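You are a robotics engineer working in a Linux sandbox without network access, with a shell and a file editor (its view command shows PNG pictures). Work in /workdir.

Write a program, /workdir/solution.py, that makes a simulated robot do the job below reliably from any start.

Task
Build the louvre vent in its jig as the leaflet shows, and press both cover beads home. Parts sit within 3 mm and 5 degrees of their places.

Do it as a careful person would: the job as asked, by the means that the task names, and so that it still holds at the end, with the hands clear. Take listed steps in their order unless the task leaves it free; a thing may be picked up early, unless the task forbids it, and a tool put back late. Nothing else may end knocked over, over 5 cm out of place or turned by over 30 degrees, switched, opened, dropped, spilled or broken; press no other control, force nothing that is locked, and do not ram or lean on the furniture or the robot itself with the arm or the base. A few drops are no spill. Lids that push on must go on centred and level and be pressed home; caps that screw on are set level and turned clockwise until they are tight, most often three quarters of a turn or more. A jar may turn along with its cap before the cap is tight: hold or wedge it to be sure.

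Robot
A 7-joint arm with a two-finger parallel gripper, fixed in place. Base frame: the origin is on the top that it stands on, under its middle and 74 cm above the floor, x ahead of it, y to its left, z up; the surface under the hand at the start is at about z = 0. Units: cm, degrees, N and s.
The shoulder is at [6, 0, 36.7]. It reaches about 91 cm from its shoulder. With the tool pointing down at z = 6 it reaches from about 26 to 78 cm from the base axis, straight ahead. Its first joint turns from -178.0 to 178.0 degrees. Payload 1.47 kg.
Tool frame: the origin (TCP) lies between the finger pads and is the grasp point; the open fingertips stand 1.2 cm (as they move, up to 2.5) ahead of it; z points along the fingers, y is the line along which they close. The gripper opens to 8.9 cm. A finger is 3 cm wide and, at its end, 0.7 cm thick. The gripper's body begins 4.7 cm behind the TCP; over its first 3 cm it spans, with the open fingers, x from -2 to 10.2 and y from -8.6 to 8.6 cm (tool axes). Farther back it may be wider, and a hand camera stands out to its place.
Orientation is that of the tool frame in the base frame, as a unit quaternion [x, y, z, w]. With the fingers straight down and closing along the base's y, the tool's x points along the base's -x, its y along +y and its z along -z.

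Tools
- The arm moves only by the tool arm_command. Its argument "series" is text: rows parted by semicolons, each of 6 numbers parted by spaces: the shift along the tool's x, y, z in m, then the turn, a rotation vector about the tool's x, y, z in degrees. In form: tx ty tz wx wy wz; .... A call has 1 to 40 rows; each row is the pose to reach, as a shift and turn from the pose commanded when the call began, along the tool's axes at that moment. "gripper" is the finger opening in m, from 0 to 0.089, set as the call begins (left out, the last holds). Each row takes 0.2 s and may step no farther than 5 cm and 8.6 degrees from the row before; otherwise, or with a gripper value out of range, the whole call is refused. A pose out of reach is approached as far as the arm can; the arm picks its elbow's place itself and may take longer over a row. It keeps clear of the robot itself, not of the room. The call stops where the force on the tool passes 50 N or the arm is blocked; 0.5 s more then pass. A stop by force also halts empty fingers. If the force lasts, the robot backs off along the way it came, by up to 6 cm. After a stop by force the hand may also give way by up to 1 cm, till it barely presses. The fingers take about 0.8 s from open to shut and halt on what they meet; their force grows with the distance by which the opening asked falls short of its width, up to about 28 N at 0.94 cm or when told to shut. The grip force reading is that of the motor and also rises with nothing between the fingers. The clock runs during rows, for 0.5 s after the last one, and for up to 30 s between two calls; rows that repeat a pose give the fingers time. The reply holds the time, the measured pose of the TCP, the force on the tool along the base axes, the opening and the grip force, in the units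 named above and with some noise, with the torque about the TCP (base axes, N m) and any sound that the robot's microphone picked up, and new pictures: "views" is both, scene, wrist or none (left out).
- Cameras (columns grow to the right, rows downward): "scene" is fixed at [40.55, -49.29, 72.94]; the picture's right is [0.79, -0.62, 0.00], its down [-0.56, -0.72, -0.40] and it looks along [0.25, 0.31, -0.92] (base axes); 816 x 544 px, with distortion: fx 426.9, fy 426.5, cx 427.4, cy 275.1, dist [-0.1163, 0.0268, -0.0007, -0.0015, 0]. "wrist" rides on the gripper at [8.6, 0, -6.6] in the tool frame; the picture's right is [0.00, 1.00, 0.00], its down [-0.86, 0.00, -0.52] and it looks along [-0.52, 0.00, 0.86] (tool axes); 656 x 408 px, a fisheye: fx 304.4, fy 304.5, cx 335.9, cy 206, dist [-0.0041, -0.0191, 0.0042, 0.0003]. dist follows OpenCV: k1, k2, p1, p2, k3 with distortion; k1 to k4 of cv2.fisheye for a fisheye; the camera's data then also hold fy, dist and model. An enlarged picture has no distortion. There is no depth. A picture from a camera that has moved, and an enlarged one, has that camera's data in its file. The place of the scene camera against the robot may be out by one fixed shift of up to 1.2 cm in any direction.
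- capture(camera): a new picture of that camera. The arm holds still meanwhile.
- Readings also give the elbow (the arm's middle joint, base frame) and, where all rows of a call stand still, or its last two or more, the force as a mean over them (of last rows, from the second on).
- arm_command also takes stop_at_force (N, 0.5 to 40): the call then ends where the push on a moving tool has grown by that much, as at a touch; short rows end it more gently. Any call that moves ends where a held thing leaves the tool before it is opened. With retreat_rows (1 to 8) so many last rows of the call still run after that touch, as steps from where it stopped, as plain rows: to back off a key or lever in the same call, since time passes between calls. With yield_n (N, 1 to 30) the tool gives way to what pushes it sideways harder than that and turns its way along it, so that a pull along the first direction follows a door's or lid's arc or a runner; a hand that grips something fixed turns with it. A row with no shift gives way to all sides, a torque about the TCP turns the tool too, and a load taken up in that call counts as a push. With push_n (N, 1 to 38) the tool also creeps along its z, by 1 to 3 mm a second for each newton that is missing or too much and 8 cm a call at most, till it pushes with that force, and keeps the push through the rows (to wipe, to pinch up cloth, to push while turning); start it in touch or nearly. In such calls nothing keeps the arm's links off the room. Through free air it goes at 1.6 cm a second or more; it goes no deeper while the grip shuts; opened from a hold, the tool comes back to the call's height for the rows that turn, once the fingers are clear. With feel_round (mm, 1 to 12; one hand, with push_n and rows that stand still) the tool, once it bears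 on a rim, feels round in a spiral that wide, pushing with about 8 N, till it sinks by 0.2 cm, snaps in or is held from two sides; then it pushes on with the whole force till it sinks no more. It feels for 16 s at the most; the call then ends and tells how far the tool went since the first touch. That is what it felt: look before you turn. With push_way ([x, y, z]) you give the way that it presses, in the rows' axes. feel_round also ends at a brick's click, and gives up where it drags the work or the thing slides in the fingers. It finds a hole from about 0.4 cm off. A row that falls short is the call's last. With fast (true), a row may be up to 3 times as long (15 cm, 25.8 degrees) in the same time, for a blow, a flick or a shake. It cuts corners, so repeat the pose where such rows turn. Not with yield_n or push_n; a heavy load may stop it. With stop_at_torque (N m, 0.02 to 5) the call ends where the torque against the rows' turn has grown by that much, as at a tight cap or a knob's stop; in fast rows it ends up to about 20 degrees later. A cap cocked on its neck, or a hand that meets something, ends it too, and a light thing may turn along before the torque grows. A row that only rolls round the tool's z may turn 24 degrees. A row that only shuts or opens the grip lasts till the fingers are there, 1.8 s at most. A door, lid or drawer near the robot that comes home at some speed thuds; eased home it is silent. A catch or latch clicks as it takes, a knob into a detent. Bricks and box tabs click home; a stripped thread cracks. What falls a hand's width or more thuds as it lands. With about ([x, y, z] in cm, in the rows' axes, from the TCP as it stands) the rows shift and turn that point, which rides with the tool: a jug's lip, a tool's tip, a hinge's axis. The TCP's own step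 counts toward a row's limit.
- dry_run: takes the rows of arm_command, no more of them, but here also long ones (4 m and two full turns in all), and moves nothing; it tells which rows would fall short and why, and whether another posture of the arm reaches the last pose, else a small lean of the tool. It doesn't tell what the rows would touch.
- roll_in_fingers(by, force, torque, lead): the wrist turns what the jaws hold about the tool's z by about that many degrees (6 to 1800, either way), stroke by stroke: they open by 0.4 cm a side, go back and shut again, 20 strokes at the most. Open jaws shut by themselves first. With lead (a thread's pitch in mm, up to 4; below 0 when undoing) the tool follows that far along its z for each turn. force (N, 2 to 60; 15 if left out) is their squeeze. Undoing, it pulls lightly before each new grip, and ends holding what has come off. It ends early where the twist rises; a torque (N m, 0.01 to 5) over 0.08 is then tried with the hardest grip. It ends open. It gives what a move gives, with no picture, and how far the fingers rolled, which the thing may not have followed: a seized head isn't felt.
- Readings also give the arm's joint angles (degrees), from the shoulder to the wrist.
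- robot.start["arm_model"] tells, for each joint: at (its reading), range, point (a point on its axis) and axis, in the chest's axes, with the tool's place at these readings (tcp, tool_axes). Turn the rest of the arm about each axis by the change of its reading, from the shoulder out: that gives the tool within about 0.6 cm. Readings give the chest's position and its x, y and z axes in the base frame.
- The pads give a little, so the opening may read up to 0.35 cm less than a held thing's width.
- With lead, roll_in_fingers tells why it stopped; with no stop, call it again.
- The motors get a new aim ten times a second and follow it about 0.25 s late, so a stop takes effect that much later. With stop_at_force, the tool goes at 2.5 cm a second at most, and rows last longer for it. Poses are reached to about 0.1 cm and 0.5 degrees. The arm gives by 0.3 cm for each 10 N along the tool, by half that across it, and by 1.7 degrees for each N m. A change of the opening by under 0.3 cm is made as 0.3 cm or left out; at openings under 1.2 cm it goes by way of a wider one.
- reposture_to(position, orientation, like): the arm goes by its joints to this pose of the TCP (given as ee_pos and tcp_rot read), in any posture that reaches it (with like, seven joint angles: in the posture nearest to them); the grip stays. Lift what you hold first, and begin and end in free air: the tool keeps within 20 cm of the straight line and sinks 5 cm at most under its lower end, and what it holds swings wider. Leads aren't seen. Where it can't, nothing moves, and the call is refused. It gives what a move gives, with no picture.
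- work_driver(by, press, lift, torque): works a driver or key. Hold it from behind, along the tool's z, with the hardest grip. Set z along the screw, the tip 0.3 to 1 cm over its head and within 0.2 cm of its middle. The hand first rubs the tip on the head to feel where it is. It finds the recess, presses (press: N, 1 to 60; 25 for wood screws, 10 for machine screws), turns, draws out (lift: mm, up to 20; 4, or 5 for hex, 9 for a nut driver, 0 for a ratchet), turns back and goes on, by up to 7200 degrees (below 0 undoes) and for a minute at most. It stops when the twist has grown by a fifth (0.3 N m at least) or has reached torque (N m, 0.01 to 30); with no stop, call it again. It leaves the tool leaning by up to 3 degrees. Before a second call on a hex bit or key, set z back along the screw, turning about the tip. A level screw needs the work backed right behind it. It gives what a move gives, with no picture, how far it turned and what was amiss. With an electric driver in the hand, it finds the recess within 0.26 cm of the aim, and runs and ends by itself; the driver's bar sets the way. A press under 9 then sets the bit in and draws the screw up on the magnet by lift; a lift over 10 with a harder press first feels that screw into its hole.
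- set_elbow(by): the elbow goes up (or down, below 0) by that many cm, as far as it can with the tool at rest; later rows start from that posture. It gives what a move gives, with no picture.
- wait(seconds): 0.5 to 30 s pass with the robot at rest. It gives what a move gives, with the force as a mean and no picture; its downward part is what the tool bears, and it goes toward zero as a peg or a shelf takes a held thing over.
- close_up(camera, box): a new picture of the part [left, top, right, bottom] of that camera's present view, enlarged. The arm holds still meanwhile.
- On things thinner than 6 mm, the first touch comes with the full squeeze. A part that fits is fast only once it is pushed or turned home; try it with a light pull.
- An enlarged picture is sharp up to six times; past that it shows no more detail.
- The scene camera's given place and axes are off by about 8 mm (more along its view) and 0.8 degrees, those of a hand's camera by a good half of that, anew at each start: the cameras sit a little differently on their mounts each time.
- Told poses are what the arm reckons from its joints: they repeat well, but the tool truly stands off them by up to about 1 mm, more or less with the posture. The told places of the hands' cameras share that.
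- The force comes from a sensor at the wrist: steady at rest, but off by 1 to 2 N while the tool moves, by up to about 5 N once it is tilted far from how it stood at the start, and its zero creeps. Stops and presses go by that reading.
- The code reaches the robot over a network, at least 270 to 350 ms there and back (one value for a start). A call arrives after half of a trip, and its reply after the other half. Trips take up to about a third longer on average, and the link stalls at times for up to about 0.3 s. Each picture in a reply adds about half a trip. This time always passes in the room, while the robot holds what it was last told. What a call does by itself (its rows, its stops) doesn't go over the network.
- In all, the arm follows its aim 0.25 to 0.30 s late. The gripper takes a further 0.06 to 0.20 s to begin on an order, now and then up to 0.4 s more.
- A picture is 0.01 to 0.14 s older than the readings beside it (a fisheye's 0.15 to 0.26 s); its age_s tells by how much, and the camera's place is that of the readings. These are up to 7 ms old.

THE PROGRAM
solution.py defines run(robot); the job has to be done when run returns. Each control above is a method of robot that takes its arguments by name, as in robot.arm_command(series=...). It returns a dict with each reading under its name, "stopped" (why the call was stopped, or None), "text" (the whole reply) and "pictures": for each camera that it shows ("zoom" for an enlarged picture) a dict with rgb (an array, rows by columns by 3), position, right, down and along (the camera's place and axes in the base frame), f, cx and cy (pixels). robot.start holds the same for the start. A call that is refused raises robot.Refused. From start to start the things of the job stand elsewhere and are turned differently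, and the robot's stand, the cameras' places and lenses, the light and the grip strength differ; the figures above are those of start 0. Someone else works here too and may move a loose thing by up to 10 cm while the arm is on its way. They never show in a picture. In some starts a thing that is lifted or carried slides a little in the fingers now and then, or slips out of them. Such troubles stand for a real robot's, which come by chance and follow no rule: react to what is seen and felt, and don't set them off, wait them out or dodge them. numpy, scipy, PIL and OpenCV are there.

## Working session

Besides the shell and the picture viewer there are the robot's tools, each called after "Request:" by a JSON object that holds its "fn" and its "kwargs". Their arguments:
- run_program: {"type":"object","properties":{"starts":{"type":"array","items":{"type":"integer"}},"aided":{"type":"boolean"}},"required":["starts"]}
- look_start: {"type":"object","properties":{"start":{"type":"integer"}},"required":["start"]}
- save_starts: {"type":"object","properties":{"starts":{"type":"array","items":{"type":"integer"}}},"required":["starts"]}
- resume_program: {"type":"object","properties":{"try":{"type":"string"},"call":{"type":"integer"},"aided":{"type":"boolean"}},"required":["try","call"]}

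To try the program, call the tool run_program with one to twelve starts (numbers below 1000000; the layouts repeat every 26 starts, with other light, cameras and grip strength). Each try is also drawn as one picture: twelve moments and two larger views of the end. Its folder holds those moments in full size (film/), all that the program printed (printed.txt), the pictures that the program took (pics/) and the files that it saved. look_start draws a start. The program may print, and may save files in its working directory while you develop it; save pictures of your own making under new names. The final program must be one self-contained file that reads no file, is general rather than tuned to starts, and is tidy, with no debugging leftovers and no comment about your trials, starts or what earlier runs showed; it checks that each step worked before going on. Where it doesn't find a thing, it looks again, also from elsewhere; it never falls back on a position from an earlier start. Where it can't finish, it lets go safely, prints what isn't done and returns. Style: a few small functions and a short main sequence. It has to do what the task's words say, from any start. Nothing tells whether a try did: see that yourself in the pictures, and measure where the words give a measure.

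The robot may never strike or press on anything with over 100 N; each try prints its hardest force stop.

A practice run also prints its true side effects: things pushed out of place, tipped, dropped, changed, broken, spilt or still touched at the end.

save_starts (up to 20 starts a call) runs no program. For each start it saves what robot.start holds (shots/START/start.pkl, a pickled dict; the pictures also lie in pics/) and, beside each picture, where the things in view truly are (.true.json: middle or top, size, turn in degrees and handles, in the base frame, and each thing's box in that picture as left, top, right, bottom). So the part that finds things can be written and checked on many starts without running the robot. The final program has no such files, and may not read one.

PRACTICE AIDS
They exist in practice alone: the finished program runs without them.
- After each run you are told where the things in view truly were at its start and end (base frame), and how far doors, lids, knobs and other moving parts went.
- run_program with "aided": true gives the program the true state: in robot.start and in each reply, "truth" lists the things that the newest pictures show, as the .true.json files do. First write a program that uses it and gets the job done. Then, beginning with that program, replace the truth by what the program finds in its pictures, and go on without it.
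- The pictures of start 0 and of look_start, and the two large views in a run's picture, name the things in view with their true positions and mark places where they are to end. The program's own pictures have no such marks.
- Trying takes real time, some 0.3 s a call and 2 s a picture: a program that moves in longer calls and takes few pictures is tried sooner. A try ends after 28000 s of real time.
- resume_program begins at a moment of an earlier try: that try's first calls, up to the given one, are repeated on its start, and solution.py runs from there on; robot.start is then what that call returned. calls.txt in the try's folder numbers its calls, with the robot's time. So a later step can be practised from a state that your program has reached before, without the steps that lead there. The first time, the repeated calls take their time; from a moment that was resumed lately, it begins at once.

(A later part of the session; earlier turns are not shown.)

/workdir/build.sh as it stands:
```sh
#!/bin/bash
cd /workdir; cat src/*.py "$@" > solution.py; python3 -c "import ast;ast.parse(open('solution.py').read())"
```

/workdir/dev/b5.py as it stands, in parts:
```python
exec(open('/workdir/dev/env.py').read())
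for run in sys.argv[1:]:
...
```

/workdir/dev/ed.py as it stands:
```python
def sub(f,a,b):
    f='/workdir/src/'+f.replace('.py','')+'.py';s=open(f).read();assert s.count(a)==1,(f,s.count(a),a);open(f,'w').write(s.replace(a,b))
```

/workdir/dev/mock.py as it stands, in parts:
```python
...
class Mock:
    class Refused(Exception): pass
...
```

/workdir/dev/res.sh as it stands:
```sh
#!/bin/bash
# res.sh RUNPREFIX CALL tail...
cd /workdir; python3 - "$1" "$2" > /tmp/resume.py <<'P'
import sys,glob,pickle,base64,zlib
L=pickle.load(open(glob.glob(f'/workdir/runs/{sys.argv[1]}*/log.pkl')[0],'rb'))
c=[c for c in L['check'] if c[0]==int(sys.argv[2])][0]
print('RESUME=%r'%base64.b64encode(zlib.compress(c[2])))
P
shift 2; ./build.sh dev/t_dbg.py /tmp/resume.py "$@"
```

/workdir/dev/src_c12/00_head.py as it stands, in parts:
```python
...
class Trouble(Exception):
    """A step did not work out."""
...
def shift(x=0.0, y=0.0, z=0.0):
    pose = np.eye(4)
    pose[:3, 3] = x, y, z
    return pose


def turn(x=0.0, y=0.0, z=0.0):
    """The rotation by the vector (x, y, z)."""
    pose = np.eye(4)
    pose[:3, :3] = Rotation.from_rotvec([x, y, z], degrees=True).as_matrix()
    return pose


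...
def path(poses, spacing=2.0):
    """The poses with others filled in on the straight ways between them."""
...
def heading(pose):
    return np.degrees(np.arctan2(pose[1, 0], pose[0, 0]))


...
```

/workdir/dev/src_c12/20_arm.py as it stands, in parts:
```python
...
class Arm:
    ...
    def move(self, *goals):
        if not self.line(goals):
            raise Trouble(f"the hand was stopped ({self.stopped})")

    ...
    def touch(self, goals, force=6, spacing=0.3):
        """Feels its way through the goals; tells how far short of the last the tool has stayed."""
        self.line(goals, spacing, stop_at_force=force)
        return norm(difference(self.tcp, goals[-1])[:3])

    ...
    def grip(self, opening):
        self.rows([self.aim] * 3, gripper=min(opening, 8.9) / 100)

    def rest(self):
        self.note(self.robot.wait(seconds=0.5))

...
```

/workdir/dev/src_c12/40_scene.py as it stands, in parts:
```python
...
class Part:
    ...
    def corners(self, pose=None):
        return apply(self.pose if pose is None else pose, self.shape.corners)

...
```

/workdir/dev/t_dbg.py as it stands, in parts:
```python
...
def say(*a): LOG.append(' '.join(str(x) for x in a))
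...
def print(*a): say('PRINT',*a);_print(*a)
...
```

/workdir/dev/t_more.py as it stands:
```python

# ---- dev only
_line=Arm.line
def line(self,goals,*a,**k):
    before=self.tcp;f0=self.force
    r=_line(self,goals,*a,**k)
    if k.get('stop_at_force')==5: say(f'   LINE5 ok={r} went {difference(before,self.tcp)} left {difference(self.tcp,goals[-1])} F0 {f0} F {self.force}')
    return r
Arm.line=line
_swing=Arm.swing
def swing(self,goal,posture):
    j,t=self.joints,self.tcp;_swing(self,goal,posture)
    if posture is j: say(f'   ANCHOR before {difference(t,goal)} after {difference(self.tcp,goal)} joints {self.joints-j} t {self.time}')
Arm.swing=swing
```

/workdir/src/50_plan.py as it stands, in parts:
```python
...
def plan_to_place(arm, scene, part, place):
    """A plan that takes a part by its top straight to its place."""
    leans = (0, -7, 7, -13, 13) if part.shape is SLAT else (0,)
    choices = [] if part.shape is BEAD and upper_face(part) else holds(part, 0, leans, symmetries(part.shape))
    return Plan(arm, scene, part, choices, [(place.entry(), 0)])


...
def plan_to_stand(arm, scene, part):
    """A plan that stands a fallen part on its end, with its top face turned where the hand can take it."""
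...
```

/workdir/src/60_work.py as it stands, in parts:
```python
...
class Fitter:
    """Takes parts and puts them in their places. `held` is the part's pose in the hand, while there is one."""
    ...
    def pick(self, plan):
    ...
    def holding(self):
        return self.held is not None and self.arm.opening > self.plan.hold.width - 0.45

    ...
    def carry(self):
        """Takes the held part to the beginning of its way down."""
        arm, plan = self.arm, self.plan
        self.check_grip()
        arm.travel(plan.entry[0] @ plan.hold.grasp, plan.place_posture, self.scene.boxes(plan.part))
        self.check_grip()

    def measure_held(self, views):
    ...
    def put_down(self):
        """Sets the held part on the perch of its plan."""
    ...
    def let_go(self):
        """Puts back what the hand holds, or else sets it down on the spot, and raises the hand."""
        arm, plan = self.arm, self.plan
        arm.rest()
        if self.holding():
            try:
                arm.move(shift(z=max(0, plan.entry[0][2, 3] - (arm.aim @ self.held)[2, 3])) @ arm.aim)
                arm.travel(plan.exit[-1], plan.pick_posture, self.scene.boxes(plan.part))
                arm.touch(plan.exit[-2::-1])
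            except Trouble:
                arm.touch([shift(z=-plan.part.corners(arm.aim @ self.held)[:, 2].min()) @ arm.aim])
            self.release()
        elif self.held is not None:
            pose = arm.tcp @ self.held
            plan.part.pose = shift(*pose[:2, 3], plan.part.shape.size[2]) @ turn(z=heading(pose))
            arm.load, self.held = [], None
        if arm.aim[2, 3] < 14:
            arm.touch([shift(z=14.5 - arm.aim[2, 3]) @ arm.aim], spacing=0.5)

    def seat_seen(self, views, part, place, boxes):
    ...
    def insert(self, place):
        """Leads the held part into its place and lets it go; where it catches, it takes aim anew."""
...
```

Request:
{"fn": "run_program", "kwargs": {"starts": [140,141,151,152,153,156]}}

```text
start 140: the program ran to its end; ended at 1192 s after 608 calls; force stops 3, the hardest at 87 N; side effects: none; picture: runs/035_start140/film.png
truly, at the start (base frame, cm): louvre slat middle [35.0, -24.3, 2.5], turned -90.0 degrees; louvre slat middle [35.0, -27.8, 2.5], turned -90.0 degrees; louvre slat middle [35.0, -31.3, 2.5], turned -90.0 degrees; louvre slat middle [35.0, -34.8, 2.5], turned -90.0 degrees; louvre slat middle [35.0, -38.3, 2.5], turned -90.0 degrees; louvre slat middle [35.0, -41.8, 2.5], turned -90.0 degrees; louvre side middle [25.7, 17.9, 2.0], turned -4.0 degrees; louvre end middle [15.6, -39.5, 2.0], turned -69.0 degrees; louvre side middle [19.7, 23.5, 2.0], turned -2.0 degrees; louvre end middle [19.7, -18.9, 2.0], turned 78.0 degrees; cover bead middle [29.8, 30.5, 1.1], turned 10.0 degrees; cover bead middle [48.0, 47.3, 0.9], turned 147.0 degrees; leaflet middle [51.7, 1.9, 13.3], turned -91.0 degrees
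truly, at the end (base frame, cm): louvre slat middle [30.0, -10.3, 3.0], turned 90.0 degrees; louvre slat middle [30.0, -7.2, 3.0], turned -90.0 degrees; louvre slat middle [30.0, -4.1, 3.0], turned 90.0 degrees; louvre slat middle [30.1, -1.0, 3.0], turned 90.0 degrees; louvre slat middle [30.1, 2.1, 3.0], turned 90.0 degrees; louvre slat middle [30.0, 5.2, 3.0], turned 90.0 degrees; louvre side middle [22.9, -2.5, 2.8], turned -90.0 degrees; louvre end middle [30.0, -13.7, 2.8], turned 90.0 degrees; louvre side middle [37.1, -2.5, 2.8], turned -90.0 degrees; louvre end middle [30.0, 8.7, 2.8], turned 90.0 degrees; cover bead middle [22.9, -2.5, 4.9], turned 90.0 degrees; cover bead middle [37.1, -2.5, 4.9], turned -90.0 degrees; leaflet middle [51.7, 1.9, 13.3], turned -91.0 degrees
Mishap with a part (side): the arm was stopped on its way (the held thing left the tool; the commanded pose is now the measured one).
Mishap with a part (side): the hand was stopped (stopped in row 8: the held thing left the tool; the commanded pose is now the measured one).
Mishap with a part (side): the arm was stopped on its way (the force on the tool passed its limit at 67 N (the readings are from after the stop); the commanded pose is now the measured one).
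Mishap with a part (side): the arm was stopped on its way (the force on the tool passed its limit at 87 N (the readings are from after the stop); the commanded pose is now the measured one).
Mishap with a part (side): the arm was stopped on its way (the force on the tool passed its limit at 51 N (the readings are from after the stop); the commanded pose is now the measured one).
The vent is built and both beads have snapped home.

start 141: the program ran to its end; ended at 1000 s after 507 calls; force stops 0; side effects: none; picture: runs/035_start141/film.png
truly, at the start (base frame, cm): louvre slat middle [40.0, -34.2, 2.5], turned -90.0 degrees; louvre slat middle [40.0, -37.7, 2.5], turned -90.0 degrees; louvre slat middle [40.0, -41.2, 2.5], turned -90.0 degrees; louvre slat middle [40.0, -44.7, 2.5], turned -90.0 degrees; louvre slat middle [40.0, -48.2, 2.5], turned -90.0 degrees; louvre slat middle [40.0, -51.7, 2.5], turned -90.0 degrees; louvre side middle [31.8, 9.4, 2.0], turned -1.0 degrees; louvre end middle [17.3, -26.5, 2.0], turned -57.0 degrees; louvre side middle [31.0, 13.4, 2.0], turned 0.0 degrees; louvre end middle [16.4, -50.5, 2.0], turned -173.0 degrees; cover bead middle [41.0, 26.1, 1.2], turned 174.0 degrees; cover bead middle [34.1, 17.7, 1.1], turned -5.0 degrees
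truly, at the end (base frame, cm): louvre slat middle [35.0, -20.3, 3.0], turned 90.0 degrees; louvre slat middle [35.1, -17.2, 3.0], turned 90.0 degrees; louvre slat middle [35.1, -14.1, 3.0], turned 90.0 degrees; louvre slat middle [35.1, -11.0, 3.0], turned 90.0 degrees; louvre slat middle [35.0, -7.9, 3.0], turned 90.0 degrees; louvre slat middle [35.0, -4.8, 3.0], turned 90.0 degrees; louvre side middle [27.9, -12.5, 2.8], turned -90.0 degrees; louvre end middle [35.0, -23.7, 2.8], turned 90.0 degrees; louvre side middle [42.1, -12.5, 2.8], turned -90.0 degrees; louvre end middle [35.0, -1.3, 2.8], turned -90.0 degrees; cover bead middle [42.1, -12.5, 4.9], turned -90.0 degrees; cover bead middle [27.9, -12.5, 4.9], turned -90.0 degrees; leaflet middle [57.3, -6.4, 13.3], turned -88.0 degrees
The vent is built and both beads have snapped home.

start 151: the program ran to its end; ended at 1170 s after 601 calls; force stops 0; side effects: none; picture: runs/035_start151/film.png
truly, at the start (base frame, cm): louvre slat middle [70.2, -13.6, 2.5], turned -45.0 degrees; louvre slat middle [72.7, -16.1, 2.5], turned -45.0 degrees; louvre slat middle [75.1, -18.5, 2.5], turned -45.0 degrees; louvre slat middle [77.6, -21.0, 2.5], turned -45.0 degrees; louvre slat middle [80.1, -23.5, 2.5], turned -45.0 degrees; louvre slat middle [82.6, -26.0, 2.5], turned -45.0 degrees; louvre side middle [32.5, 8.8, 2.0], turned 47.0 degrees; louvre end middle [48.0, -23.7, 2.0], turned -138.0 degrees; louvre side middle [30.8, 14.6, 2.0], turned 47.0 degrees; louvre end middle [46.5, -35.6, 2.0], turned 30.0 degrees; cover bead middle [25.8, 33.9, 0.9], turned -135.0 degrees; cover bead middle [30.0, 25.0, 1.2], turned 56.0 degrees
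truly, at the end (base frame, cm): louvre slat middle [56.8, -7.2, 3.0], turned 135.0 degrees; louvre slat middle [54.6, -5.1, 3.0], turned 135.0 degrees; louvre slat middle [52.4, -2.9, 3.0], turned -45.0 degrees; louvre slat middle [50.2, -0.7, 3.0], turned -45.0 degrees; louvre slat middle [48.1, 1.5, 3.0], turned -45.0 degrees; louvre slat middle [45.8, 3.7, 3.0], turned 135.0 degrees; louvre side middle [46.3, -6.8, 2.8], turned -45.0 degrees; louvre end middle [43.4, 6.2, 2.8], turned 135.0 degrees; louvre side middle [56.3, 3.3, 2.8], turned -45.0 degrees; louvre end middle [59.2, -9.7, 2.8], turned -45.0 degrees; cover bead middle [46.3, -6.8, 4.9], turned 135.0 degrees; cover bead middle [56.3, 3.3, 4.9], turned -45.0 degrees; leaflet middle [64.8, 16.6, 13.3], turned -48.0 degrees
Mishap with a part (side): the fingers met something on their way down.
Mishap with a part (end): the hand was stopped (stopped in row 5: the held thing left the tool; the commanded pose is now the measured one).
Mishap with a part (end): the arm was stopped on its way (the held thing left the tool; the commanded pose is now the measured one).
Mishap with a part (slat): the hand was stopped (stopped in row 8: the held thing left the tool; the commanded pose is now the measured one).
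Mishap with a part (slat): the hand was stopped (stopped in row 7: the held thing left the tool; the commanded pose is now the measured one).
The vent is built and both beads have snapped home.

start 152: the program ran to its end; ended at 939 s after 483 calls; force stops 0; side effects: none; picture: runs/035_start152/film.png
truly, at the start (base frame, cm): louvre slat middle [70.2, -13.6, 2.5], turned -45.0 degrees; louvre slat middle [72.7, -16.1, 2.5], turned -45.0 degrees; louvre slat middle [75.1, -18.5, 2.5], turned -45.0 degrees; louvre slat middle [77.6, -21.0, 2.5], turned -45.0 degrees; louvre slat middle [80.1, -23.5, 2.5], turned -45.0 degrees; louvre slat middle [82.6, -26.0, 2.5], turned -45.0 degrees; louvre side middle [33.8, 6.4, 2.0], turned 37.0 degrees; louvre end middle [63.9, -26.9, 2.0], turned 95.0 degrees; louvre side middle [32.2, 15.5, 2.0], turned -139.0 degrees; louvre end middle [47.1, -32.1, 2.0], turned 68.0 degrees; cover bead middle [30.9, 25.7, 1.2], turned 45.0 degrees; cover bead middle [28.9, 44.2, 0.9], turned 79.0 degrees
truly, at the end (base frame, cm): louvre slat middle [56.8, -7.3, 3.0], turned 135.0 degrees; louvre slat middle [54.6, -5.1, 3.0], turned -45.0 degrees; louvre slat middle [52.4, -2.9, 3.0], turned -45.0 degrees; louvre slat middle [50.2, -0.7, 3.0], turned -45.0 degrees; louvre slat middle [48.0, 1.5, 3.0], turned -45.0 degrees; louvre slat middle [45.8, 3.7, 3.0], turned 135.0 degrees; louvre side middle [46.3, -6.8, 2.8], turned -45.0 degrees; louvre end middle [43.4, 6.2, 2.8], turned 135.0 degrees; louvre side middle [56.3, 3.3, 2.8], turned -45.0 degrees; louvre end middle [59.2, -9.7, 2.8], turned -45.0 degrees; cover bead middle [46.3, -6.8, 4.9], turned -45.0 degrees; cover bead middle [56.3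, 3.3, 4.9], turned -45.0 degrees; leaflet middle [65.9, 17.1, 13.3], turned -45.0 degrees
The vent is built and both beads have snapped home.

start 153: the program ran to its end; ended at 1288 s after 655 calls; force stops 0; side effects: none; picture: runs/035_start153/film.png
truly, at the start (base frame, cm): louvre slat middle [35.0, 15.8, 2.5], turned -90.0 degrees; louvre slat middle [35.0, 12.3, 2.5], turned -90.0 degrees; louvre slat middle [35.0, 8.8, 2.5], turned -90.0 degrees; louvre slat middle [35.0, 5.3, 2.5], turned -90.0 degrees; louvre slat middle [35.0, 1.8, 2.5], turned -90.0 degrees; louvre slat middle [35.0, -1.7, 2.5], turned -90.0 degrees; louvre side middle [24.6, 60.0, 2.0], turned -2.0 degrees; louvre end middle [19.0, -5.0, 2.0], turned 107.0 degrees; louvre side middle [20.2, 66.8, 2.0], turned -1.0 degrees; louvre end middle [55.2, 12.5, 2.0], turned -177.0 degrees; cover bead middle [35.0, 71.3, 1.2], turned 0.0 degrees; cover bead middle [24.5, 78.5, 1.1], turned 164.0 degrees; leaflet middle [52.2, 43.0, 13.3], turned -91.0 degrees
truly, at the end (base frame, cm): louvre slat middle [30.1, 29.8, 3.0], turned -90.0 degrees; louvre slat middle [30.1, 32.9, 3.0], turned -90.0 degrees; louvre slat middle [30.1, 36.0, 3.0], turned -90.0 degrees; louvre slat middle [30.0, 39.1, 3.0], turned -90.0 degrees; louvre slat middle [30.1, 42.2, 3.0], turned 90.0 degrees; louvre slat middle [30.0, 45.3, 3.0], turned 90.0 degrees; louvre side middle [22.9, 37.5, 2.8], turned -90.0 degrees; louvre end middle [30.0, 48.7, 2.8], turned -90.0 degrees; louvre side middle [37.1, 37.5, 2.8], turned -90.0 degrees; louvre end middle [30.0, 26.3, 2.8], turned -90.0 degrees; cover bead middle [37.1, 37.5, 4.9], turned 90.0 degrees; cover bead middle [22.9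, 37.5, 4.9], turned -90.0 degrees; leaflet middle [52.2, 43.0, 13.3], turned -91.0 degrees
Mishap with a part (bead): the hand was stopped (stopped in row 3: the held thing left the tool; the commanded pose is now the measured one).
The vent is built and both beads have snapped home.

start 156: the program ran to its end; ended at 1235 s after 690 calls; force stops 0; side effects: none; picture: runs/035_start156/film.png
truly, at the start (base frame, cm): louvre slat middle [40.0, -29.3, 2.5], turned -90.0 degrees; louvre slat middle [40.0, -32.8, 2.5], turned -90.0 degrees; louvre slat middle [40.0, -36.3, 2.5], turned -90.0 degrees; louvre slat middle [40.0, -39.8, 2.5], turned -90.0 degrees; louvre slat middle [40.0, -43.3, 2.5], turned -90.0 degrees; louvre slat middle [40.0, -46.8, 2.5], turned -90.0 degrees; louvre side middle [21.5, 13.5, 2.0], turned -7.0 degrees; louvre end middle [17.2, -34.2, 2.0], turned -111.0 degrees; louvre side middle [28.9, 20.0, 2.0], turned -3.0 degrees; louvre end middle [55.9, -54.1, 2.0], turned 125.0 degrees; cover bead middle [40.0, 26.3, 1.2], turned 0.0 degrees; cover bead middle [35.0, 35.0, 0.9], turned -171.0 degrees; leaflet middle [57.8, -5.0, 13.3], turned -89.0 degrees
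truly, at the end (base frame, cm): louvre slat middle [35.0, -15.3, 3.0], turned -90.0 degrees; louvre slat middle [35.0, -12.2, 3.0], turned -90.0 degrees; louvre slat middle [35.0, -9.1, 3.0], turned -90.0 degrees; louvre slat middle [35.0, -6.0, 3.0], turned -90.0 degrees; louvre slat middle [35.0, -2.9, 3.0], turned 90.0 degrees; louvre slat middle [35.0, 0.2, 3.0], turned 90.0 degrees; louvre side middle [27.9, -7.5, 2.8], turned -90.0 degrees; louvre end middle [35.0, -18.7, 2.8], turned -90.0 degrees; louvre side middle [42.1, -7.5, 2.8], turned -90.0 degrees; louvre end middle [35.0, 3.7, 2.8], turned -90.0 degrees; cover bead middle [42.1, -7.5, 4.9], turned -90.0 degrees; cover bead middle [27.9, -7.5, 4.9], turned 90.0 degrees; leaflet middle [57.8, -5.0, 13.3], turned -89.0 degrees
The vent is built and both beads have snapped home.
```

```bash
cd /workdir; R=runs/035_start140; awk '/== end/{c++} c<1' $R/log.txt | grep -v " fit#\|refit#" | cut -c1-230 | head -90
```

```text
== side call 51 t=99.0
 let_go c52 t100.3 
  recognised#13 side v[14, 15] 1.92 d=[   0.01    0.02   -0.04   -0.15   -0.05 -179.99]
 inspect c61 t115.0 True v14
 locate c61 t115.0 side [25.71 17.88  2.01] jig [-20.4  -4.2   2. ] yaw 86.0 roll 0 pitch -0.1
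 grip c62 t121.1 3.60 -> 3.64
 touch c70 t138.8 left 0.04 [ 0.03 -0.02  0.02  0.02  0.09  0.13] F[ 0.2  0.  -0.5]
 grip c71 t140.7 0.00 -> 2.2
 pick c72 t143.5 grasp [ -2.36  -0.    -0.11   0.   -15.     0.  ] to [-0.06 -7.16  4.77] roll 0
   STOP 74 reposture_to the held thing left the tool; the commanded pose is now the measured one [-0.1, -0.2, -0.4]
PRINT Mishap with a part (side): the arm was stopped on its way (the held thing left the tool; the commanded pose is now the measured one).
 let_go c75 t148.4 
  recognised#31 side v[17, 18] 1.95 d=[  0.43  -0.16  -2.54  -0.55 176.45   1.09]
 inspect c84 t162.2 True v17
 locate c84 t162.2 side [27.1  -3.    3.46] jig [ 0.5 -2.9  3.5] yaw -179.8 roll 179 pitch -3.5
 grip c85 t168.3 4.49 -> 4.52
 touch c92 t184.6 left 0.07 [ 0.02 -0.02  0.06  0.09  0.05 -0.2 ] F[-0.1 -0.6  0.1]
 grip c93 t186.7 0.00 -> 2.2
 pick c94 t189.1 grasp [   0.64   -0.21    3.8  -173.54   -1.     22.85] to [ 35.27 -28.61  12.7 ] roll 29
 measure_held c103 t205.0 slid [-0.16 -0.19  0.63  4.54  1.87  0.14]
 touch c104 t210.0 left 0.04 [ 0.01  0.02  0.03 -0.11  0.25  0.01] F[ 0.  -1.  -1.1]
   STOP 105 arm_command stopped in row 16: the force on the tool changed by as much as was asked; the commanded pose now lies on the row's line, as far along as the tool got [0.1, -0.5, 0.3]
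 touch c105 t214.0 left 0.62 [-0.59  0.01  0.19 -0.21  0.1  -0.07] F[ 0.1 -0.5  0.3]
 grip c107 t217.0 3.35 -> 3.36
 release c108 t218.9 
 put_down c108 t218.9 
 touch c110 t221.7 left 0.08 [ 0.03  0.07  0.02 -0.21  0.1  -0.07] F[-0.1 -1.2  0.2]
 let_go c110 t221.7 
 grip c111 t225.1 3.60 -> 3.64
 touch c117 t240.4 left 0.02 [ 0.    0.02 -0.    0.14  0.19  0.18] F[-0.3 -0.2 -0.4]
 grip c118 t242.2 0.00 -> 2.2
   STOP 119 arm_command stopped in row 8: the held thing left the tool; the commanded pose is now the measured one [-0.2, -0.7, -0.6]
PRINT Mishap with a part (side): the hand was stopped (stopped in row 8: the held thing left the tool; the commanded pose is now the measured one).
 let_go c120 t246.0 
   STOP 121 reposture_to the force on the tool passed its limit at 67 N (the readings are from after the stop); the commanded pose is now the measured one [-0.5, -0.5, 1.6]
PRINT Mishap with a part (side): the arm was stopped on its way (the force on the tool passed its limit at 67 N (the readings are from after the stop); the commanded pose is now the measured one).
 let_go c122 t249.1 
   STOP 123 reposture_to the force on the tool passed its limit at 87 N (the readings are from after the stop); the commanded pose is now the measured one [0.2, 0.2, -0.4]
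PRINT Mishap with a part (side): the arm was stopped on its way (the force on the tool passed its limit at 87 N (the readings are from after the stop); the commanded pose is now the measured one).
 let_go c124 t252.0 
   STOP 125 reposture_to the force on the tool passed its limit at 51 N (the readings are from after the stop); the commanded pose is now the measured one [0.1, -0.4, 0.1]
PRINT Mishap with a part (side): the arm was stopped on its way (the force on the tool passed its limit at 51 N (the readings are from after the stop); the commanded pose is now the measured one).
 let_go c126 t255.1 
  recognised#55 side v[22, 23] 1.93 d=[  -0.02    0.04   -0.01   -0.23   -0.38 -179.97]
 inspect c135 t270.0 True v22
 locate c135 t270.0 side [19.72 23.48  2.03] jig [-26.  -10.2   2. ] yaw 87.7 roll 0 pitch 0.1
 grip c136 t275.4 3.60 -> 3.6
 touch c140 t285.1 left 0.12 [ 0.05  0.11 -0.01  0.1  -0.05  0.05] F[ 0.  -0.1  0. ]
 grip c141 t287.0 0.00 -> 2.2
 pick c142 t289.5 grasp [  3.64  -0.    -0.11   0.   -15.     0.  ] to [-0.06  7.16  4.77] roll 0
 measure_held c151 t301.7 slid [-0.03  0.04 -0.18 -0.02 -1.41 -0.03]
 sight c151 t301.7 seat [-0.03  0.06  0.02 -0.12  0.05  0.06]
   LINE5 ok=True went [ 0.2   0.05  0.8  -0.   -0.   -0.  ] left [ 0.08 -0.01 -0.03 -0.11 -0.   -0.  ] F0 [-0.5 -0.1 -1.5] F [-0.1 -0.2 -1.3]
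 touch c153 t306.6 left 0.09 [ 0.08 -0.01 -0.03 -0.11 -0.   -0.  ] F[-0.1 -0.2 -1.3]
 touch c154 t310.1 left 0.13 [-0.05 -0.05  0.11  0.11  0.05 -0.19] F[-2.  -3.6 -0.2]
 grip c156 t313.0 2.90 -> 2.84
 release c157 t314.9 
 deviation c159 t316.2 -0.008717045902232101
== side call 160 t=318.3
 touch c162 t321.5 left 0.07 [ 0.04 -0.04 -0.03  0.11  0.05 -0.19] F[-0.5 -0.1 -0.1]
 let_go c162 t321.5 
  recognised#79 side v[27, 28] 1.92 d=[ -16.91    0.79   -3.97 -179.95    3.37   -0.  ]
 inspect c169 t334.7 False v27
 circle c181 t356.4 
  recognised#93 side v[32, 33] 1.93 d=[  -0.08   -0.05   -4.18   -0.62 -179.73    1.49]
 inspect c190 t369.7 True v32
 locate c190 t369.7 side [-12.08 -27.46   1.95] jig [ 24.9 -42.1   1.9] yaw 53.1 roll 180 pitch 0.0
 grip c191 t375.7 3.60 -> 3.56
 touch c196 t388.3 left 0.03 [ 0.03 -0.   -0.    0.17  0.08 -0.13] F[-0.7  0.  -0.5]
 grip c197 t390.2 0.00 -> 2.2
 pick c198 t392.6 grasp [  0.64   0.     3.81 178.46  -0.   -23.49] to [ 26.69 -31.15  12.7 ] roll 29
 measure_held c205 t403.9 slid [ 0.04 -0.01  0.05  0.   -0.06 -0.04]
 touch c206 t409.1 left 0.04 [ 0.04  0.01 -0.01 -0.16 -0.12  0.22] F[-0.3 -0.7 -1.9]
   STOP 207 arm_command stopped in row 16: the force on the tool changed by as much as was asked; the commanded pose now lies on the row's line, as far along as the tool got [-0.5, -0.7, -0.1]
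 touch c207 t413.1 left 0.59 [-0.57  0.01  0.14 -0.15 -0.03  0.22] F[-0.5 -0.7 -0.1]
 grip c209 t416.3 2.90 -> 2.84
 release c210 t418.2 
 put_down c210 t418.2 
 touch c212 t421.2 left 0.04 [-0.   -0.04 -0.01 -0.08 -0.02  0.13] F[-0.7 -0.5 -0.6]
 let_go c212 t421.2 
 grip c213 t424.0 3.60 -> 3.56
 touch c221 t439.2 left 0.06 [-0.03  0.05  0.01 -0.04  0.1   0.19] F[-0.5 -0.9  0. ]
 grip c222 t441.1 0.00 -> 2.2
 pick c223 t443.5 grasp [-7.74 -0.    0.31  0.   45.   -0.  ] to [-0.06 -7.16  4.77] roll 0
 measure_held c231 t456.8 slid [ 0.04  0.02  0.07 -0.01  0.07 -0.23]
 sight c231 t456.8 seat [-0.09 -0.04 -0.02 -0.02  0.11  0.02]
   LINE5 ok=True went [-0.54 -0.    0.56  0.    0.   -0.  ] left [-0.01 -0.01  0.02  0.03 -0.04  0.01] F0 [-0.6 -0.3 -1.9] F [-0.1 -0.7 -1.5]
 touch c233 t461.7 left 0.03 [-0.01 -0.01  0.02  0.03 -0.04  0.01] F[-0.1 -0.7 -1.5]
 touch c234 t465.1 left 0.20 [ 0.01 -0.09  0.18  0.18  0.07  0.07] F[ 2.7 -2.4  0.1]
 grip c236 t468.5 2.90 -> 2.84
```

View /workdir/runs/035_start140/film.png

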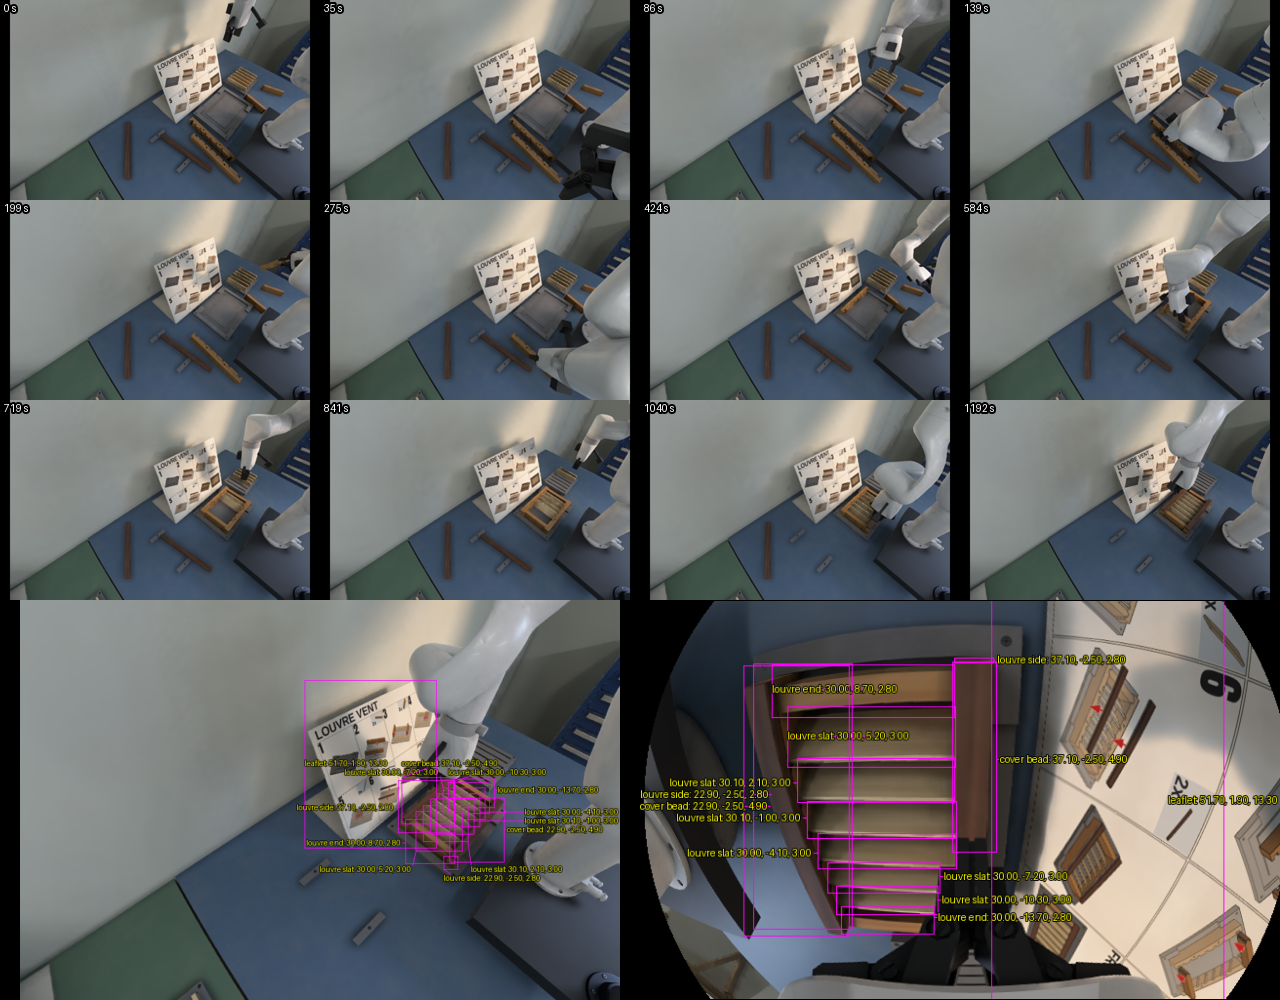

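```bash
cd /workdir && R=runs/035_start140; sed -n '115,130p' $R/calls.txt | cut -c1-420; ls $R/film
```

```text
115 235.1 s wait
116 235.4 s close_up
117 240.4 s arm_command
118 242.2 s arm_command
119 244.7 s arm_command
120 246.0 s wait
121 247.7 s reposture_to
122 249.1 s wait
123 250.7 s reposture_to
124 252.0 s wait
125 253.8 s reposture_to
126 255.1 s wait
127 257.3 s reposture_to
128 259.4 s reposture_to
129 261.6 s reposture_to
130 264.4 s reposture_to
00_0s.png
01_35s.png
02_86s.png
03_139s.png
04_199s.png
05_275s.png
06_424s.png
07_584s.png
08_719s.png
09_841s.png
10_1040s.png
11_1192s.png
```

```bash
cd /workdir && cat > solution.py <<'EOF'
def run(robot):
    r = robot.capture(camera="wrist")
    print(robot.start["ee_pos"], robot.start["tcp_rot"], robot.start["gripper_width"])
EOF
```

```text
(no output)
```

Request:
{"fn": "resume_program", "kwargs": {"try": "035_start140", "call": 120}}

```text
start 140: the program ran to its end; ended at 247 s after 1 calls; force stops 0; side effects: none; picture: runs/036_start140/film.png
truly, at the start (base frame, cm): louvre slat middle [35.0, -24.3, 2.5], turned -90.0 degrees; louvre slat middle [35.0, -27.8, 2.5], turned -90.0 degrees; louvre slat middle [35.0, -31.3, 2.5], turned -90.0 degrees; louvre slat middle [35.0, -34.8, 2.5], turned -90.0 degrees; louvre slat middle [35.0, -38.3, 2.5], turned -90.0 degrees; louvre slat middle [35.0, -41.8, 2.5], turned -90.0 degrees; louvre side middle [25.7, 17.9, 2.0], turned -4.0 degrees; louvre end middle [15.6, -39.5, 2.0], turned -69.0 degrees; louvre side middle [19.7, 23.5, 2.0], turned -2.0 degrees; louvre end middle [19.7, -18.9, 2.0], turned 78.0 degrees; cover bead middle [29.8, 30.5, 1.1], turned 10.0 degrees; cover bead middle [48.0, 47.3, 0.9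], turned 147.0 degrees; leaflet middle [51.7, 1.9, 13.3], turned -91.0 degrees
truly, at the end (base frame, cm): louvre slat middle [35.0, -24.3, 2.5], turned -90.0 degrees; louvre slat middle [35.0, -27.8, 2.5], turned -90.0 degrees; louvre slat middle [35.0, -31.3, 2.5], turned -90.0 degrees; louvre slat middle [35.0, -34.8, 2.5], turned -90.0 degrees; louvre slat middle [35.0, -38.3, 2.5], turned -90.0 degrees; louvre slat middle [35.0, -41.8, 2.5], turned -90.0 degrees; louvre side middle [-0.7, -37.6, 12.7], turned 27.0 degrees; louvre end middle [15.6, -39.5, 2.0], turned -69.0 degrees; louvre side middle [19.7, 23.5, 2.0], turned -2.0 degrees; louvre end middle [19.7, -18.9, 2.0], turned 78.0 degrees; cover bead middle [29.8, 30.5, 1.1], turned 10.0 degrees; cover bead middle [48.0, 47.3, 0.9], turned 147.0 degrees
[1.05, -37.69, 29.99] [0.92, -0.077, -0.383, -0.033] 0.0
```

View /workdir/runs/036_start140/film.png

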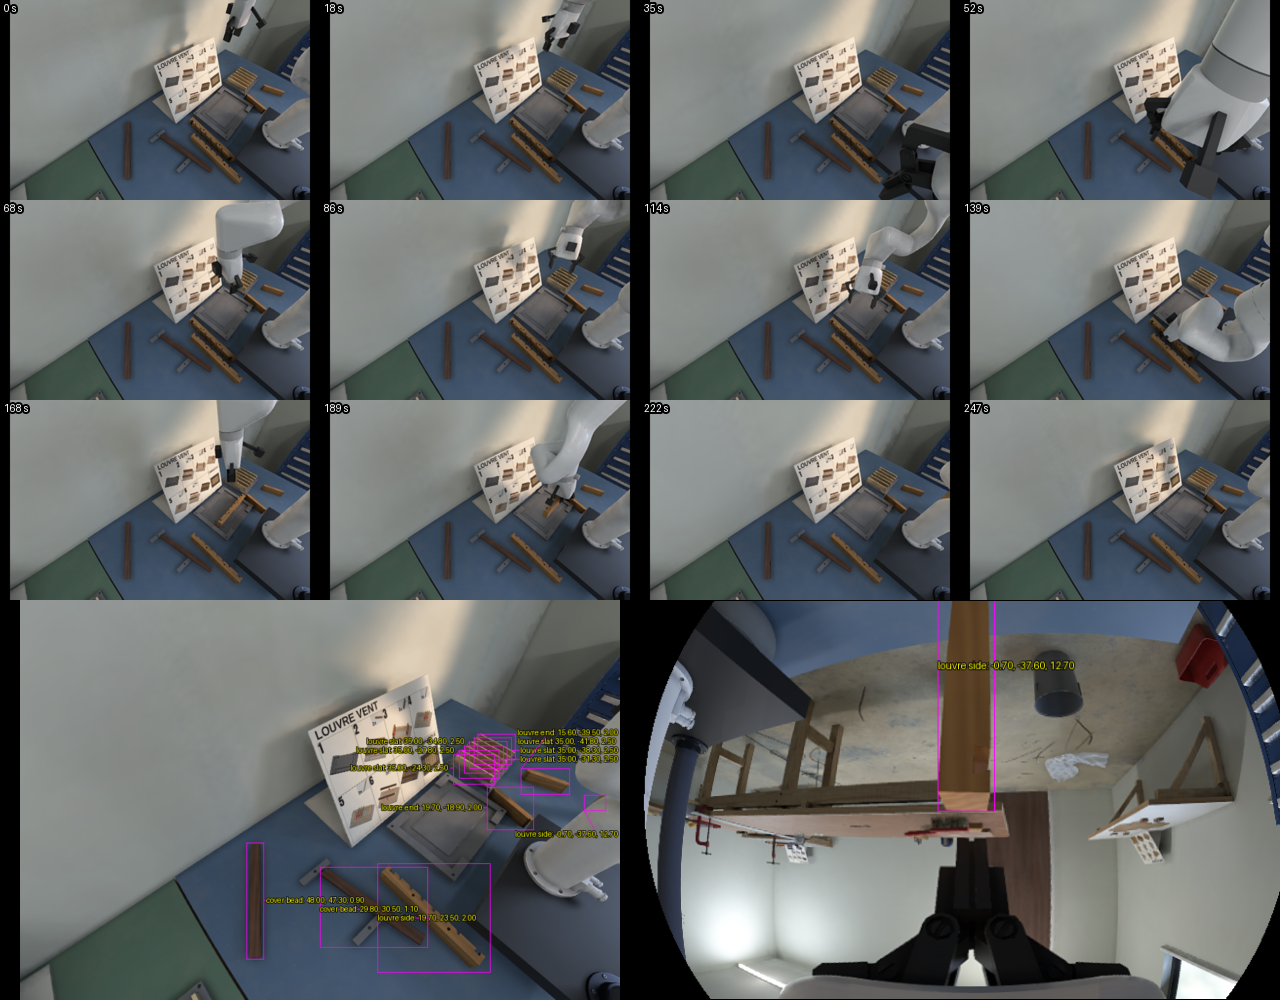

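```bash
cd /workdir && ./build.sh
```

```text
(no output)
```

```bash
cd /workdir && grep -l "passed its limit\|blocked" runs/*/printed.txt runs/*/log.txt 2>/dev/null | xargs grep -c "passed its limit\|blocked" | grep -E "runs/0(2[2-9]|3)" ; for f in $(grep -l "passed its limit\|blocked" runs/02[3-9]*/log.txt runs/03[0-4]*/log.txt); do echo $f; grep -v "fit#" $f | grep -B5 -m1 "passed its limit\|blocked" | cut -c1-170; done
```

```text
runs/035_start140/printed.txt:3
runs/023_start70/log.txt:1
runs/024_start10/log.txt:1
runs/024_start12/log.txt:1
runs/024_start73/log.txt:1
runs/024_start75/log.txt:9
runs/035_start140/log.txt:6
runs/023_start70/log.txt
 touch c835 t1810.8 left 0.28 [ 0.02  0.11  0.26 -0.08  0.09  0.08] F[-0.4  1.2 -0.4]
 press c836 t1813.1 z 8.10 F[-5.2  0.7 37.9]
 grip c838 t1816.4 0.00 -> 0.0
   STOP 842 arm_command stopped in row 12: the force on the tool changed by as much as was asked; the commanded pose now lies on the row's line, as far along as the tool 
 touch c842 t1826.0 left 0.30 [ 0.12 -0.    0.28  0.   -0.05  0.1 ] F[-0.6  1.8  1.7]
   STOP 843 arm_command stopped in row 3: the force on the tool passed its limit at 58 N (the readings are from after the stop); the commanded pose is now the measured on
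runs/024_start10/log.txt
 release c1031 t2257.9 
 deviation c1033 t2259.3 -0.16186428174328782
 grip c1034 t2262.1 0.00 -> 0.0
   STOP 1037 arm_command stopped in row 12: the force on the tool changed by as much as was asked; the commanded pose now lies on the row's line, as far along as the tool
 touch c1037 t2268.8 left 0.39 [ 0.09 -0.02  0.38  0.01 -0.22  0.09] F[-0.4  0.   4.4]
   STOP 1038 arm_command stopped in row 3: the force on the tool passed its limit at 62 N (the readings are from after the stop); the commanded pose is now the measured o
runs/024_start12/log.txt
 measure_held c462 t960.8 slid [ 0.05 -0.05 -0.   -0.01 -0.09 -0.3 ]
 touch c463 t965.6 left 0.08 [-0.    0.06  0.04  0.1   0.1   0.1 ] F[ 3.   2.7 -0.5]
   STOP 464 arm_command stopped in row 18: the force on the tool changed by as much as was asked; the commanded pose now lies on the row's line, as far along as the tool 
 touch c464 t970.1 left 0.59 [-0.56  0.06  0.15  0.   -0.01  0.16] F[ 2.9  2.  -0.1]
 grip c466 t973.4 4.70 -> 4.66
   STOP 467 arm_command stopped in row 4: the arm was blocked; the commanded pose is now the measured one [2.9, 2.6, -1.0]
runs/024_start73/log.txt
 inspect c523 t1028.2 True v86
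 locate c523 t1028.2 slat [ 70.53 -13.94   1.82] jig [22.3  5.1  1.8] yaw 124.9 roll -89 pitch 0.1
 grip c524 t1036.4 0.00 -> 0.0
   STOP 527 arm_command stopped in row 27: the force on the tool changed by as much as was asked; the commanded pose now lies on the row's line, as far along as the tool 
 touch c527 t1045.4 left 0.42 [ 0.09 -0.04  0.41  0.19 -0.17 -0.27] F[-0.8  1.   0.9]
   STOP 529 arm_command stopped in row 6: the force on the tool passed its limit at 50 N (the readings are from after the stop); the commanded pose is now the measured on
runs/024_start75/log.txt
   STOP 1156 arm_command stopped in row 3: the force on the tool changed by as much as was asked; the commanded pose now lies on the row's line, as far along as the tool 
 touch c1156 t2587.7 left 1.77 [ 1.25 -0.17 -1.25  0.01 -0.26  1.47] F[ 0.1 -0.1  7.7]
   STOP 1157 arm_command stopped in row 3: the force on the tool changed by as much as was asked; the commanded pose now lies on the row's line, as far along as the tool 
 touch c1157 t2589.2 left 0.63 [-0.18 -0.6   0.07 -0.39 -0.47  2.23] F[ 0.6 -1.  -3.6]
 grip c1158 t2591.7 2.24 -> 2.2
   STOP 1159 arm_command stopped in row 2: the arm was blocked (arm near the robot's body); the commanded pose is now the measured one [0.4, 0.5, 0.0]
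```

```bash
cd /workdir && cat > /tmp/e.py <<'EOF'
import sys;sys.path.insert(0,'/workdir/dev')
from ed import sub
sub('60_work','''        arm, plan = self.arm, self.plan
        arm.rest()
        if self.holding():
''','''        arm, plan = self.arm, self.plan
        height = arm.aim[2, 3] + 10 if "passed its limit" in str(arm.stopped) else 14.5
        arm.rest()
        if self.holding():
''')
sub('60_work','''            pose = arm.tcp @ self.held
            plan.part.pose = shift(*pose[:2, 3], plan.part.shape.size[2]) @ turn(z=heading(pose))
            arm.load, self.held = [], None
        if arm.aim[2, 3] < 14:
            arm.touch([shift(z=14.5 - arm.aim[2, 3]) @ arm.aim], spacing=0.5)
''','''            height = max(height, self.note_fall() + 10.5)
        if arm.aim[2, 3] < height - 0.5:
            arm.touch([shift(z=height - arm.aim[2, 3]) @ arm.aim], spacing=0.5)

    def note_fall(self):
        """Guesses where the part has landed, and gives the height of its top. Held on end, it may still stand."""
        part, pose = self.plan.part, self.arm.tcp @ self.held
        if abs(pose[2, 0]) < 0.8:
            pose = shift(*pose[:2, 3]) @ turn(z=heading(pose))
        part.pose, self.arm.load, self.held = shift(z=-part.corners(pose)[:, 2].min()) @ pose, [], None
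        return part.corners()[:, 2].max()
''')
EOF
python3 /tmp/e.py; grep -n "def let_go" -A32 src/60_work.py
```

```text
144:    def let_go(self):
145-        """Puts back what the hand holds, or else sets it down on the spot, and raises the hand."""
146-        arm, plan = self.arm, self.plan
147-        height = arm.aim[2, 3] + 10 if "passed its limit" in str(arm.stopped) else 14.5
148-        arm.rest()
149-        if self.holding():
150-            try:
151-                arm.move(shift(z=max(0, plan.entry[0][2, 3] - (arm.aim @ self.held)[2, 3])) @ arm.aim)
152-                arm.travel(plan.exit[-1], plan.pick_posture, self.scene.boxes(plan.part))
153-                arm.touch(plan.exit[-2::-1])
154-            except Trouble:
155-                arm.touch([shift(z=-plan.part.corners(arm.aim @ self.held)[:, 2].min()) @ arm.aim])
156-            self.release()
157-        elif self.held is not None:
158-            height = max(height, self.note_fall() + 10.5)
159-        if arm.aim[2, 3] < height - 0.5:
160-            arm.touch([shift(z=height - arm.aim[2, 3]) @ arm.aim], spacing=0.5)
161-
162-    def note_fall(self):
163-        """Guesses where the part has landed, and gives the height of its top. Held on end, it may still stand."""
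164-        part, pose = self.plan.part, self.arm.tcp @ self.held
165-        if abs(pose[2, 0]) < 0.8:
166-            pose = shift(*pose[:2, 3]) @ turn(z=heading(pose))
167-        part.pose, self.arm.load, self.held = shift(z=-part.corners(pose)[:, 2].min()) @ pose, [], None
168-        return part.corners()[:, 2].max()
169-
170-    def seat_seen(self, views, part, place, boxes):
171-        """The place as the views show it, from the parts that make it."""
172-        others = [b for other in self.scene.parts if other not in (part, *place.mates) for b in other.boxes()]
173-        return fit(views, joined(place.mates, place.pose), place.pose, IN_PLACE, others + boxes)
174-
175-    def sight(self, place):
176-        """Looks at the held part and at its place from one spot; gives the place as seen."""
```

```bash
cd /workdir && cat > /tmp/e.py <<'EOF'
import sys;sys.path.insert(0,'/workdir/dev')
from ed import sub
sub('60_work','''        arm, plan = self.arm, self.plan
        height = arm.aim[2, 3] + 10 if "passed its limit" in str(arm.stopped) else 14.5
''','''        arm, plan, height = self.arm, self.plan, 14.5
        if "passed its limit" in str(arm.stopped):  # it has met something unknown, and goes on above that
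            height = max(height, arm.aim[2, 3] + 10)
''')
EOF
python3 /tmp/e.py; cat > dev/t_stand.py <<'EOF'

# ---- dev only: sides and ends are stood on end, and let slip as they are lifted from there
_bring4=Fitter.bring
STAGE={}
def bring4(self,part,place):
    arm=self.arm
    if part.name=='slat': raise self.arm.robot.Refused('enough')
    n=STAGE[id(part)]=STAGE.get(id(part),0)+1
    if n==1:
        self.pick(plan_to_stand(arm,self.scene,part));self.put_down();part.state='parked';say('STOOD');return
    if n==2:
        plan=plan_to_place(arm,self.scene,part,place);plan.exit=plan.exit[:1]+[shift(z=(3,6)[len(STAGE)%2])@plan.exit[0]]
        self.pick(plan);arm.grip(plan.hold.width+.6);arm.move(shift(z=2)@arm.aim);say('SLIPPED');plan.hold.width+=3
        raise Trouble('slipped on purpose')
    return _bring4(self,part,place)
Fitter.bring=bring4
EOF
dev/res.sh 035_start140 51 dev/t_more.py dev/t_stand.py
```

```text
(no output)
```

Request:
{"fn": "resume_program", "kwargs": {"try": "035_start140", "call": 51}}

```text
start 140: the program ran to its end; ended at 1122 s after 500 calls; force stops 0; side effects: none; picture: runs/037_start140/film.png
truly, at the start (base frame, cm): louvre slat middle [35.0, -24.3, 2.5], turned -90.0 degrees; louvre slat middle [35.0, -27.8, 2.5], turned -90.0 degrees; louvre slat middle [35.0, -31.3, 2.5], turned -90.0 degrees; louvre slat middle [35.0, -34.8, 2.5], turned -90.0 degrees; louvre slat middle [35.0, -38.3, 2.5], turned -90.0 degrees; louvre slat middle [35.0, -41.8, 2.5], turned -90.0 degrees; louvre side middle [25.7, 17.9, 2.0], turned -4.0 degrees; louvre end middle [15.6, -39.5, 2.0], turned -69.0 degrees; louvre side middle [19.7, 23.5, 2.0], turned -2.0 degrees; louvre end middle [19.7, -18.9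, 2.0], turned 78.0 degrees; cover bead middle [29.8, 30.5, 1.1], turned 10.0 degrees; cover bead middle [48.0, 47.3, 0.9], turned 147.0 degrees; leaflet middle [51.7, 1.9, 13.3], turned -91.0 degrees
truly, at the end (base frame, cm): louvre slat middle [35.0, -24.3, 2.5], turned -90.0 degrees; louvre slat middle [35.0, -27.8, 2.5], turned -90.0 degrees; louvre slat middle [35.0, -31.3, 2.5], turned -90.0 degrees; louvre slat middle [35.0, -34.8, 2.5], turned -90.0 degrees; louvre slat middle [35.0, -38.3, 2.5], turned -90.0 degrees; louvre slat middle [35.0, -41.8, 2.5], turned -90.0 degrees; louvre side middle [22.9, -2.5, 2.8], turned -90.0 degrees; louvre end middle [30.0, -13.7, 2.8], turned -90.0 degrees; louvre side middle [37.1, -2.5, 2.8], turned -90.0 degrees; louvre end middle [30.0, 8.7, 2.8], turned 90.0 degrees; cover bead middle [29.8, 30.5, 1.1], turned 10.0 degrees; cover bead middle [48.0, 47.3, 0.9], turned 147.0 degrees; leaflet middle [51.7, 1.9, 13.3], turned -91.0 degrees
Mishap with a part (side): slipped on purpose.
Mishap with a part (side): slipped on purpose.
Mishap with a part (end): the arm was stopped on its way (the held thing left the tool; the commanded pose is now the measured one).
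Mishap with a part (end): there is no way to take it from where it lies.
Mishap with a part (end): the arm was stopped on its way (the held thing left the tool; the commanded pose is now the measured one).
Mishap with a part (end): the arm was stopped on its way (the held thing left the tool; the commanded pose is now the measured one).
Mishap with a part (end): there is no way to take it from where it lies.
Mishap with a part (end): the hand was stopped (row 3 (row 3: the arm would meet the robot's body; short by 1.2 cm and 0.0 degrees)).
Mishap with a part (end): the arm was stopped on its way (row 10 (row 10: the arm would meet the robot's body; short by 0.9 cm and 1.0 degrees)).
The vent is not finished: enough. Not built in: bead, bead, slat, slat, slat, slat, slat, slat.
```

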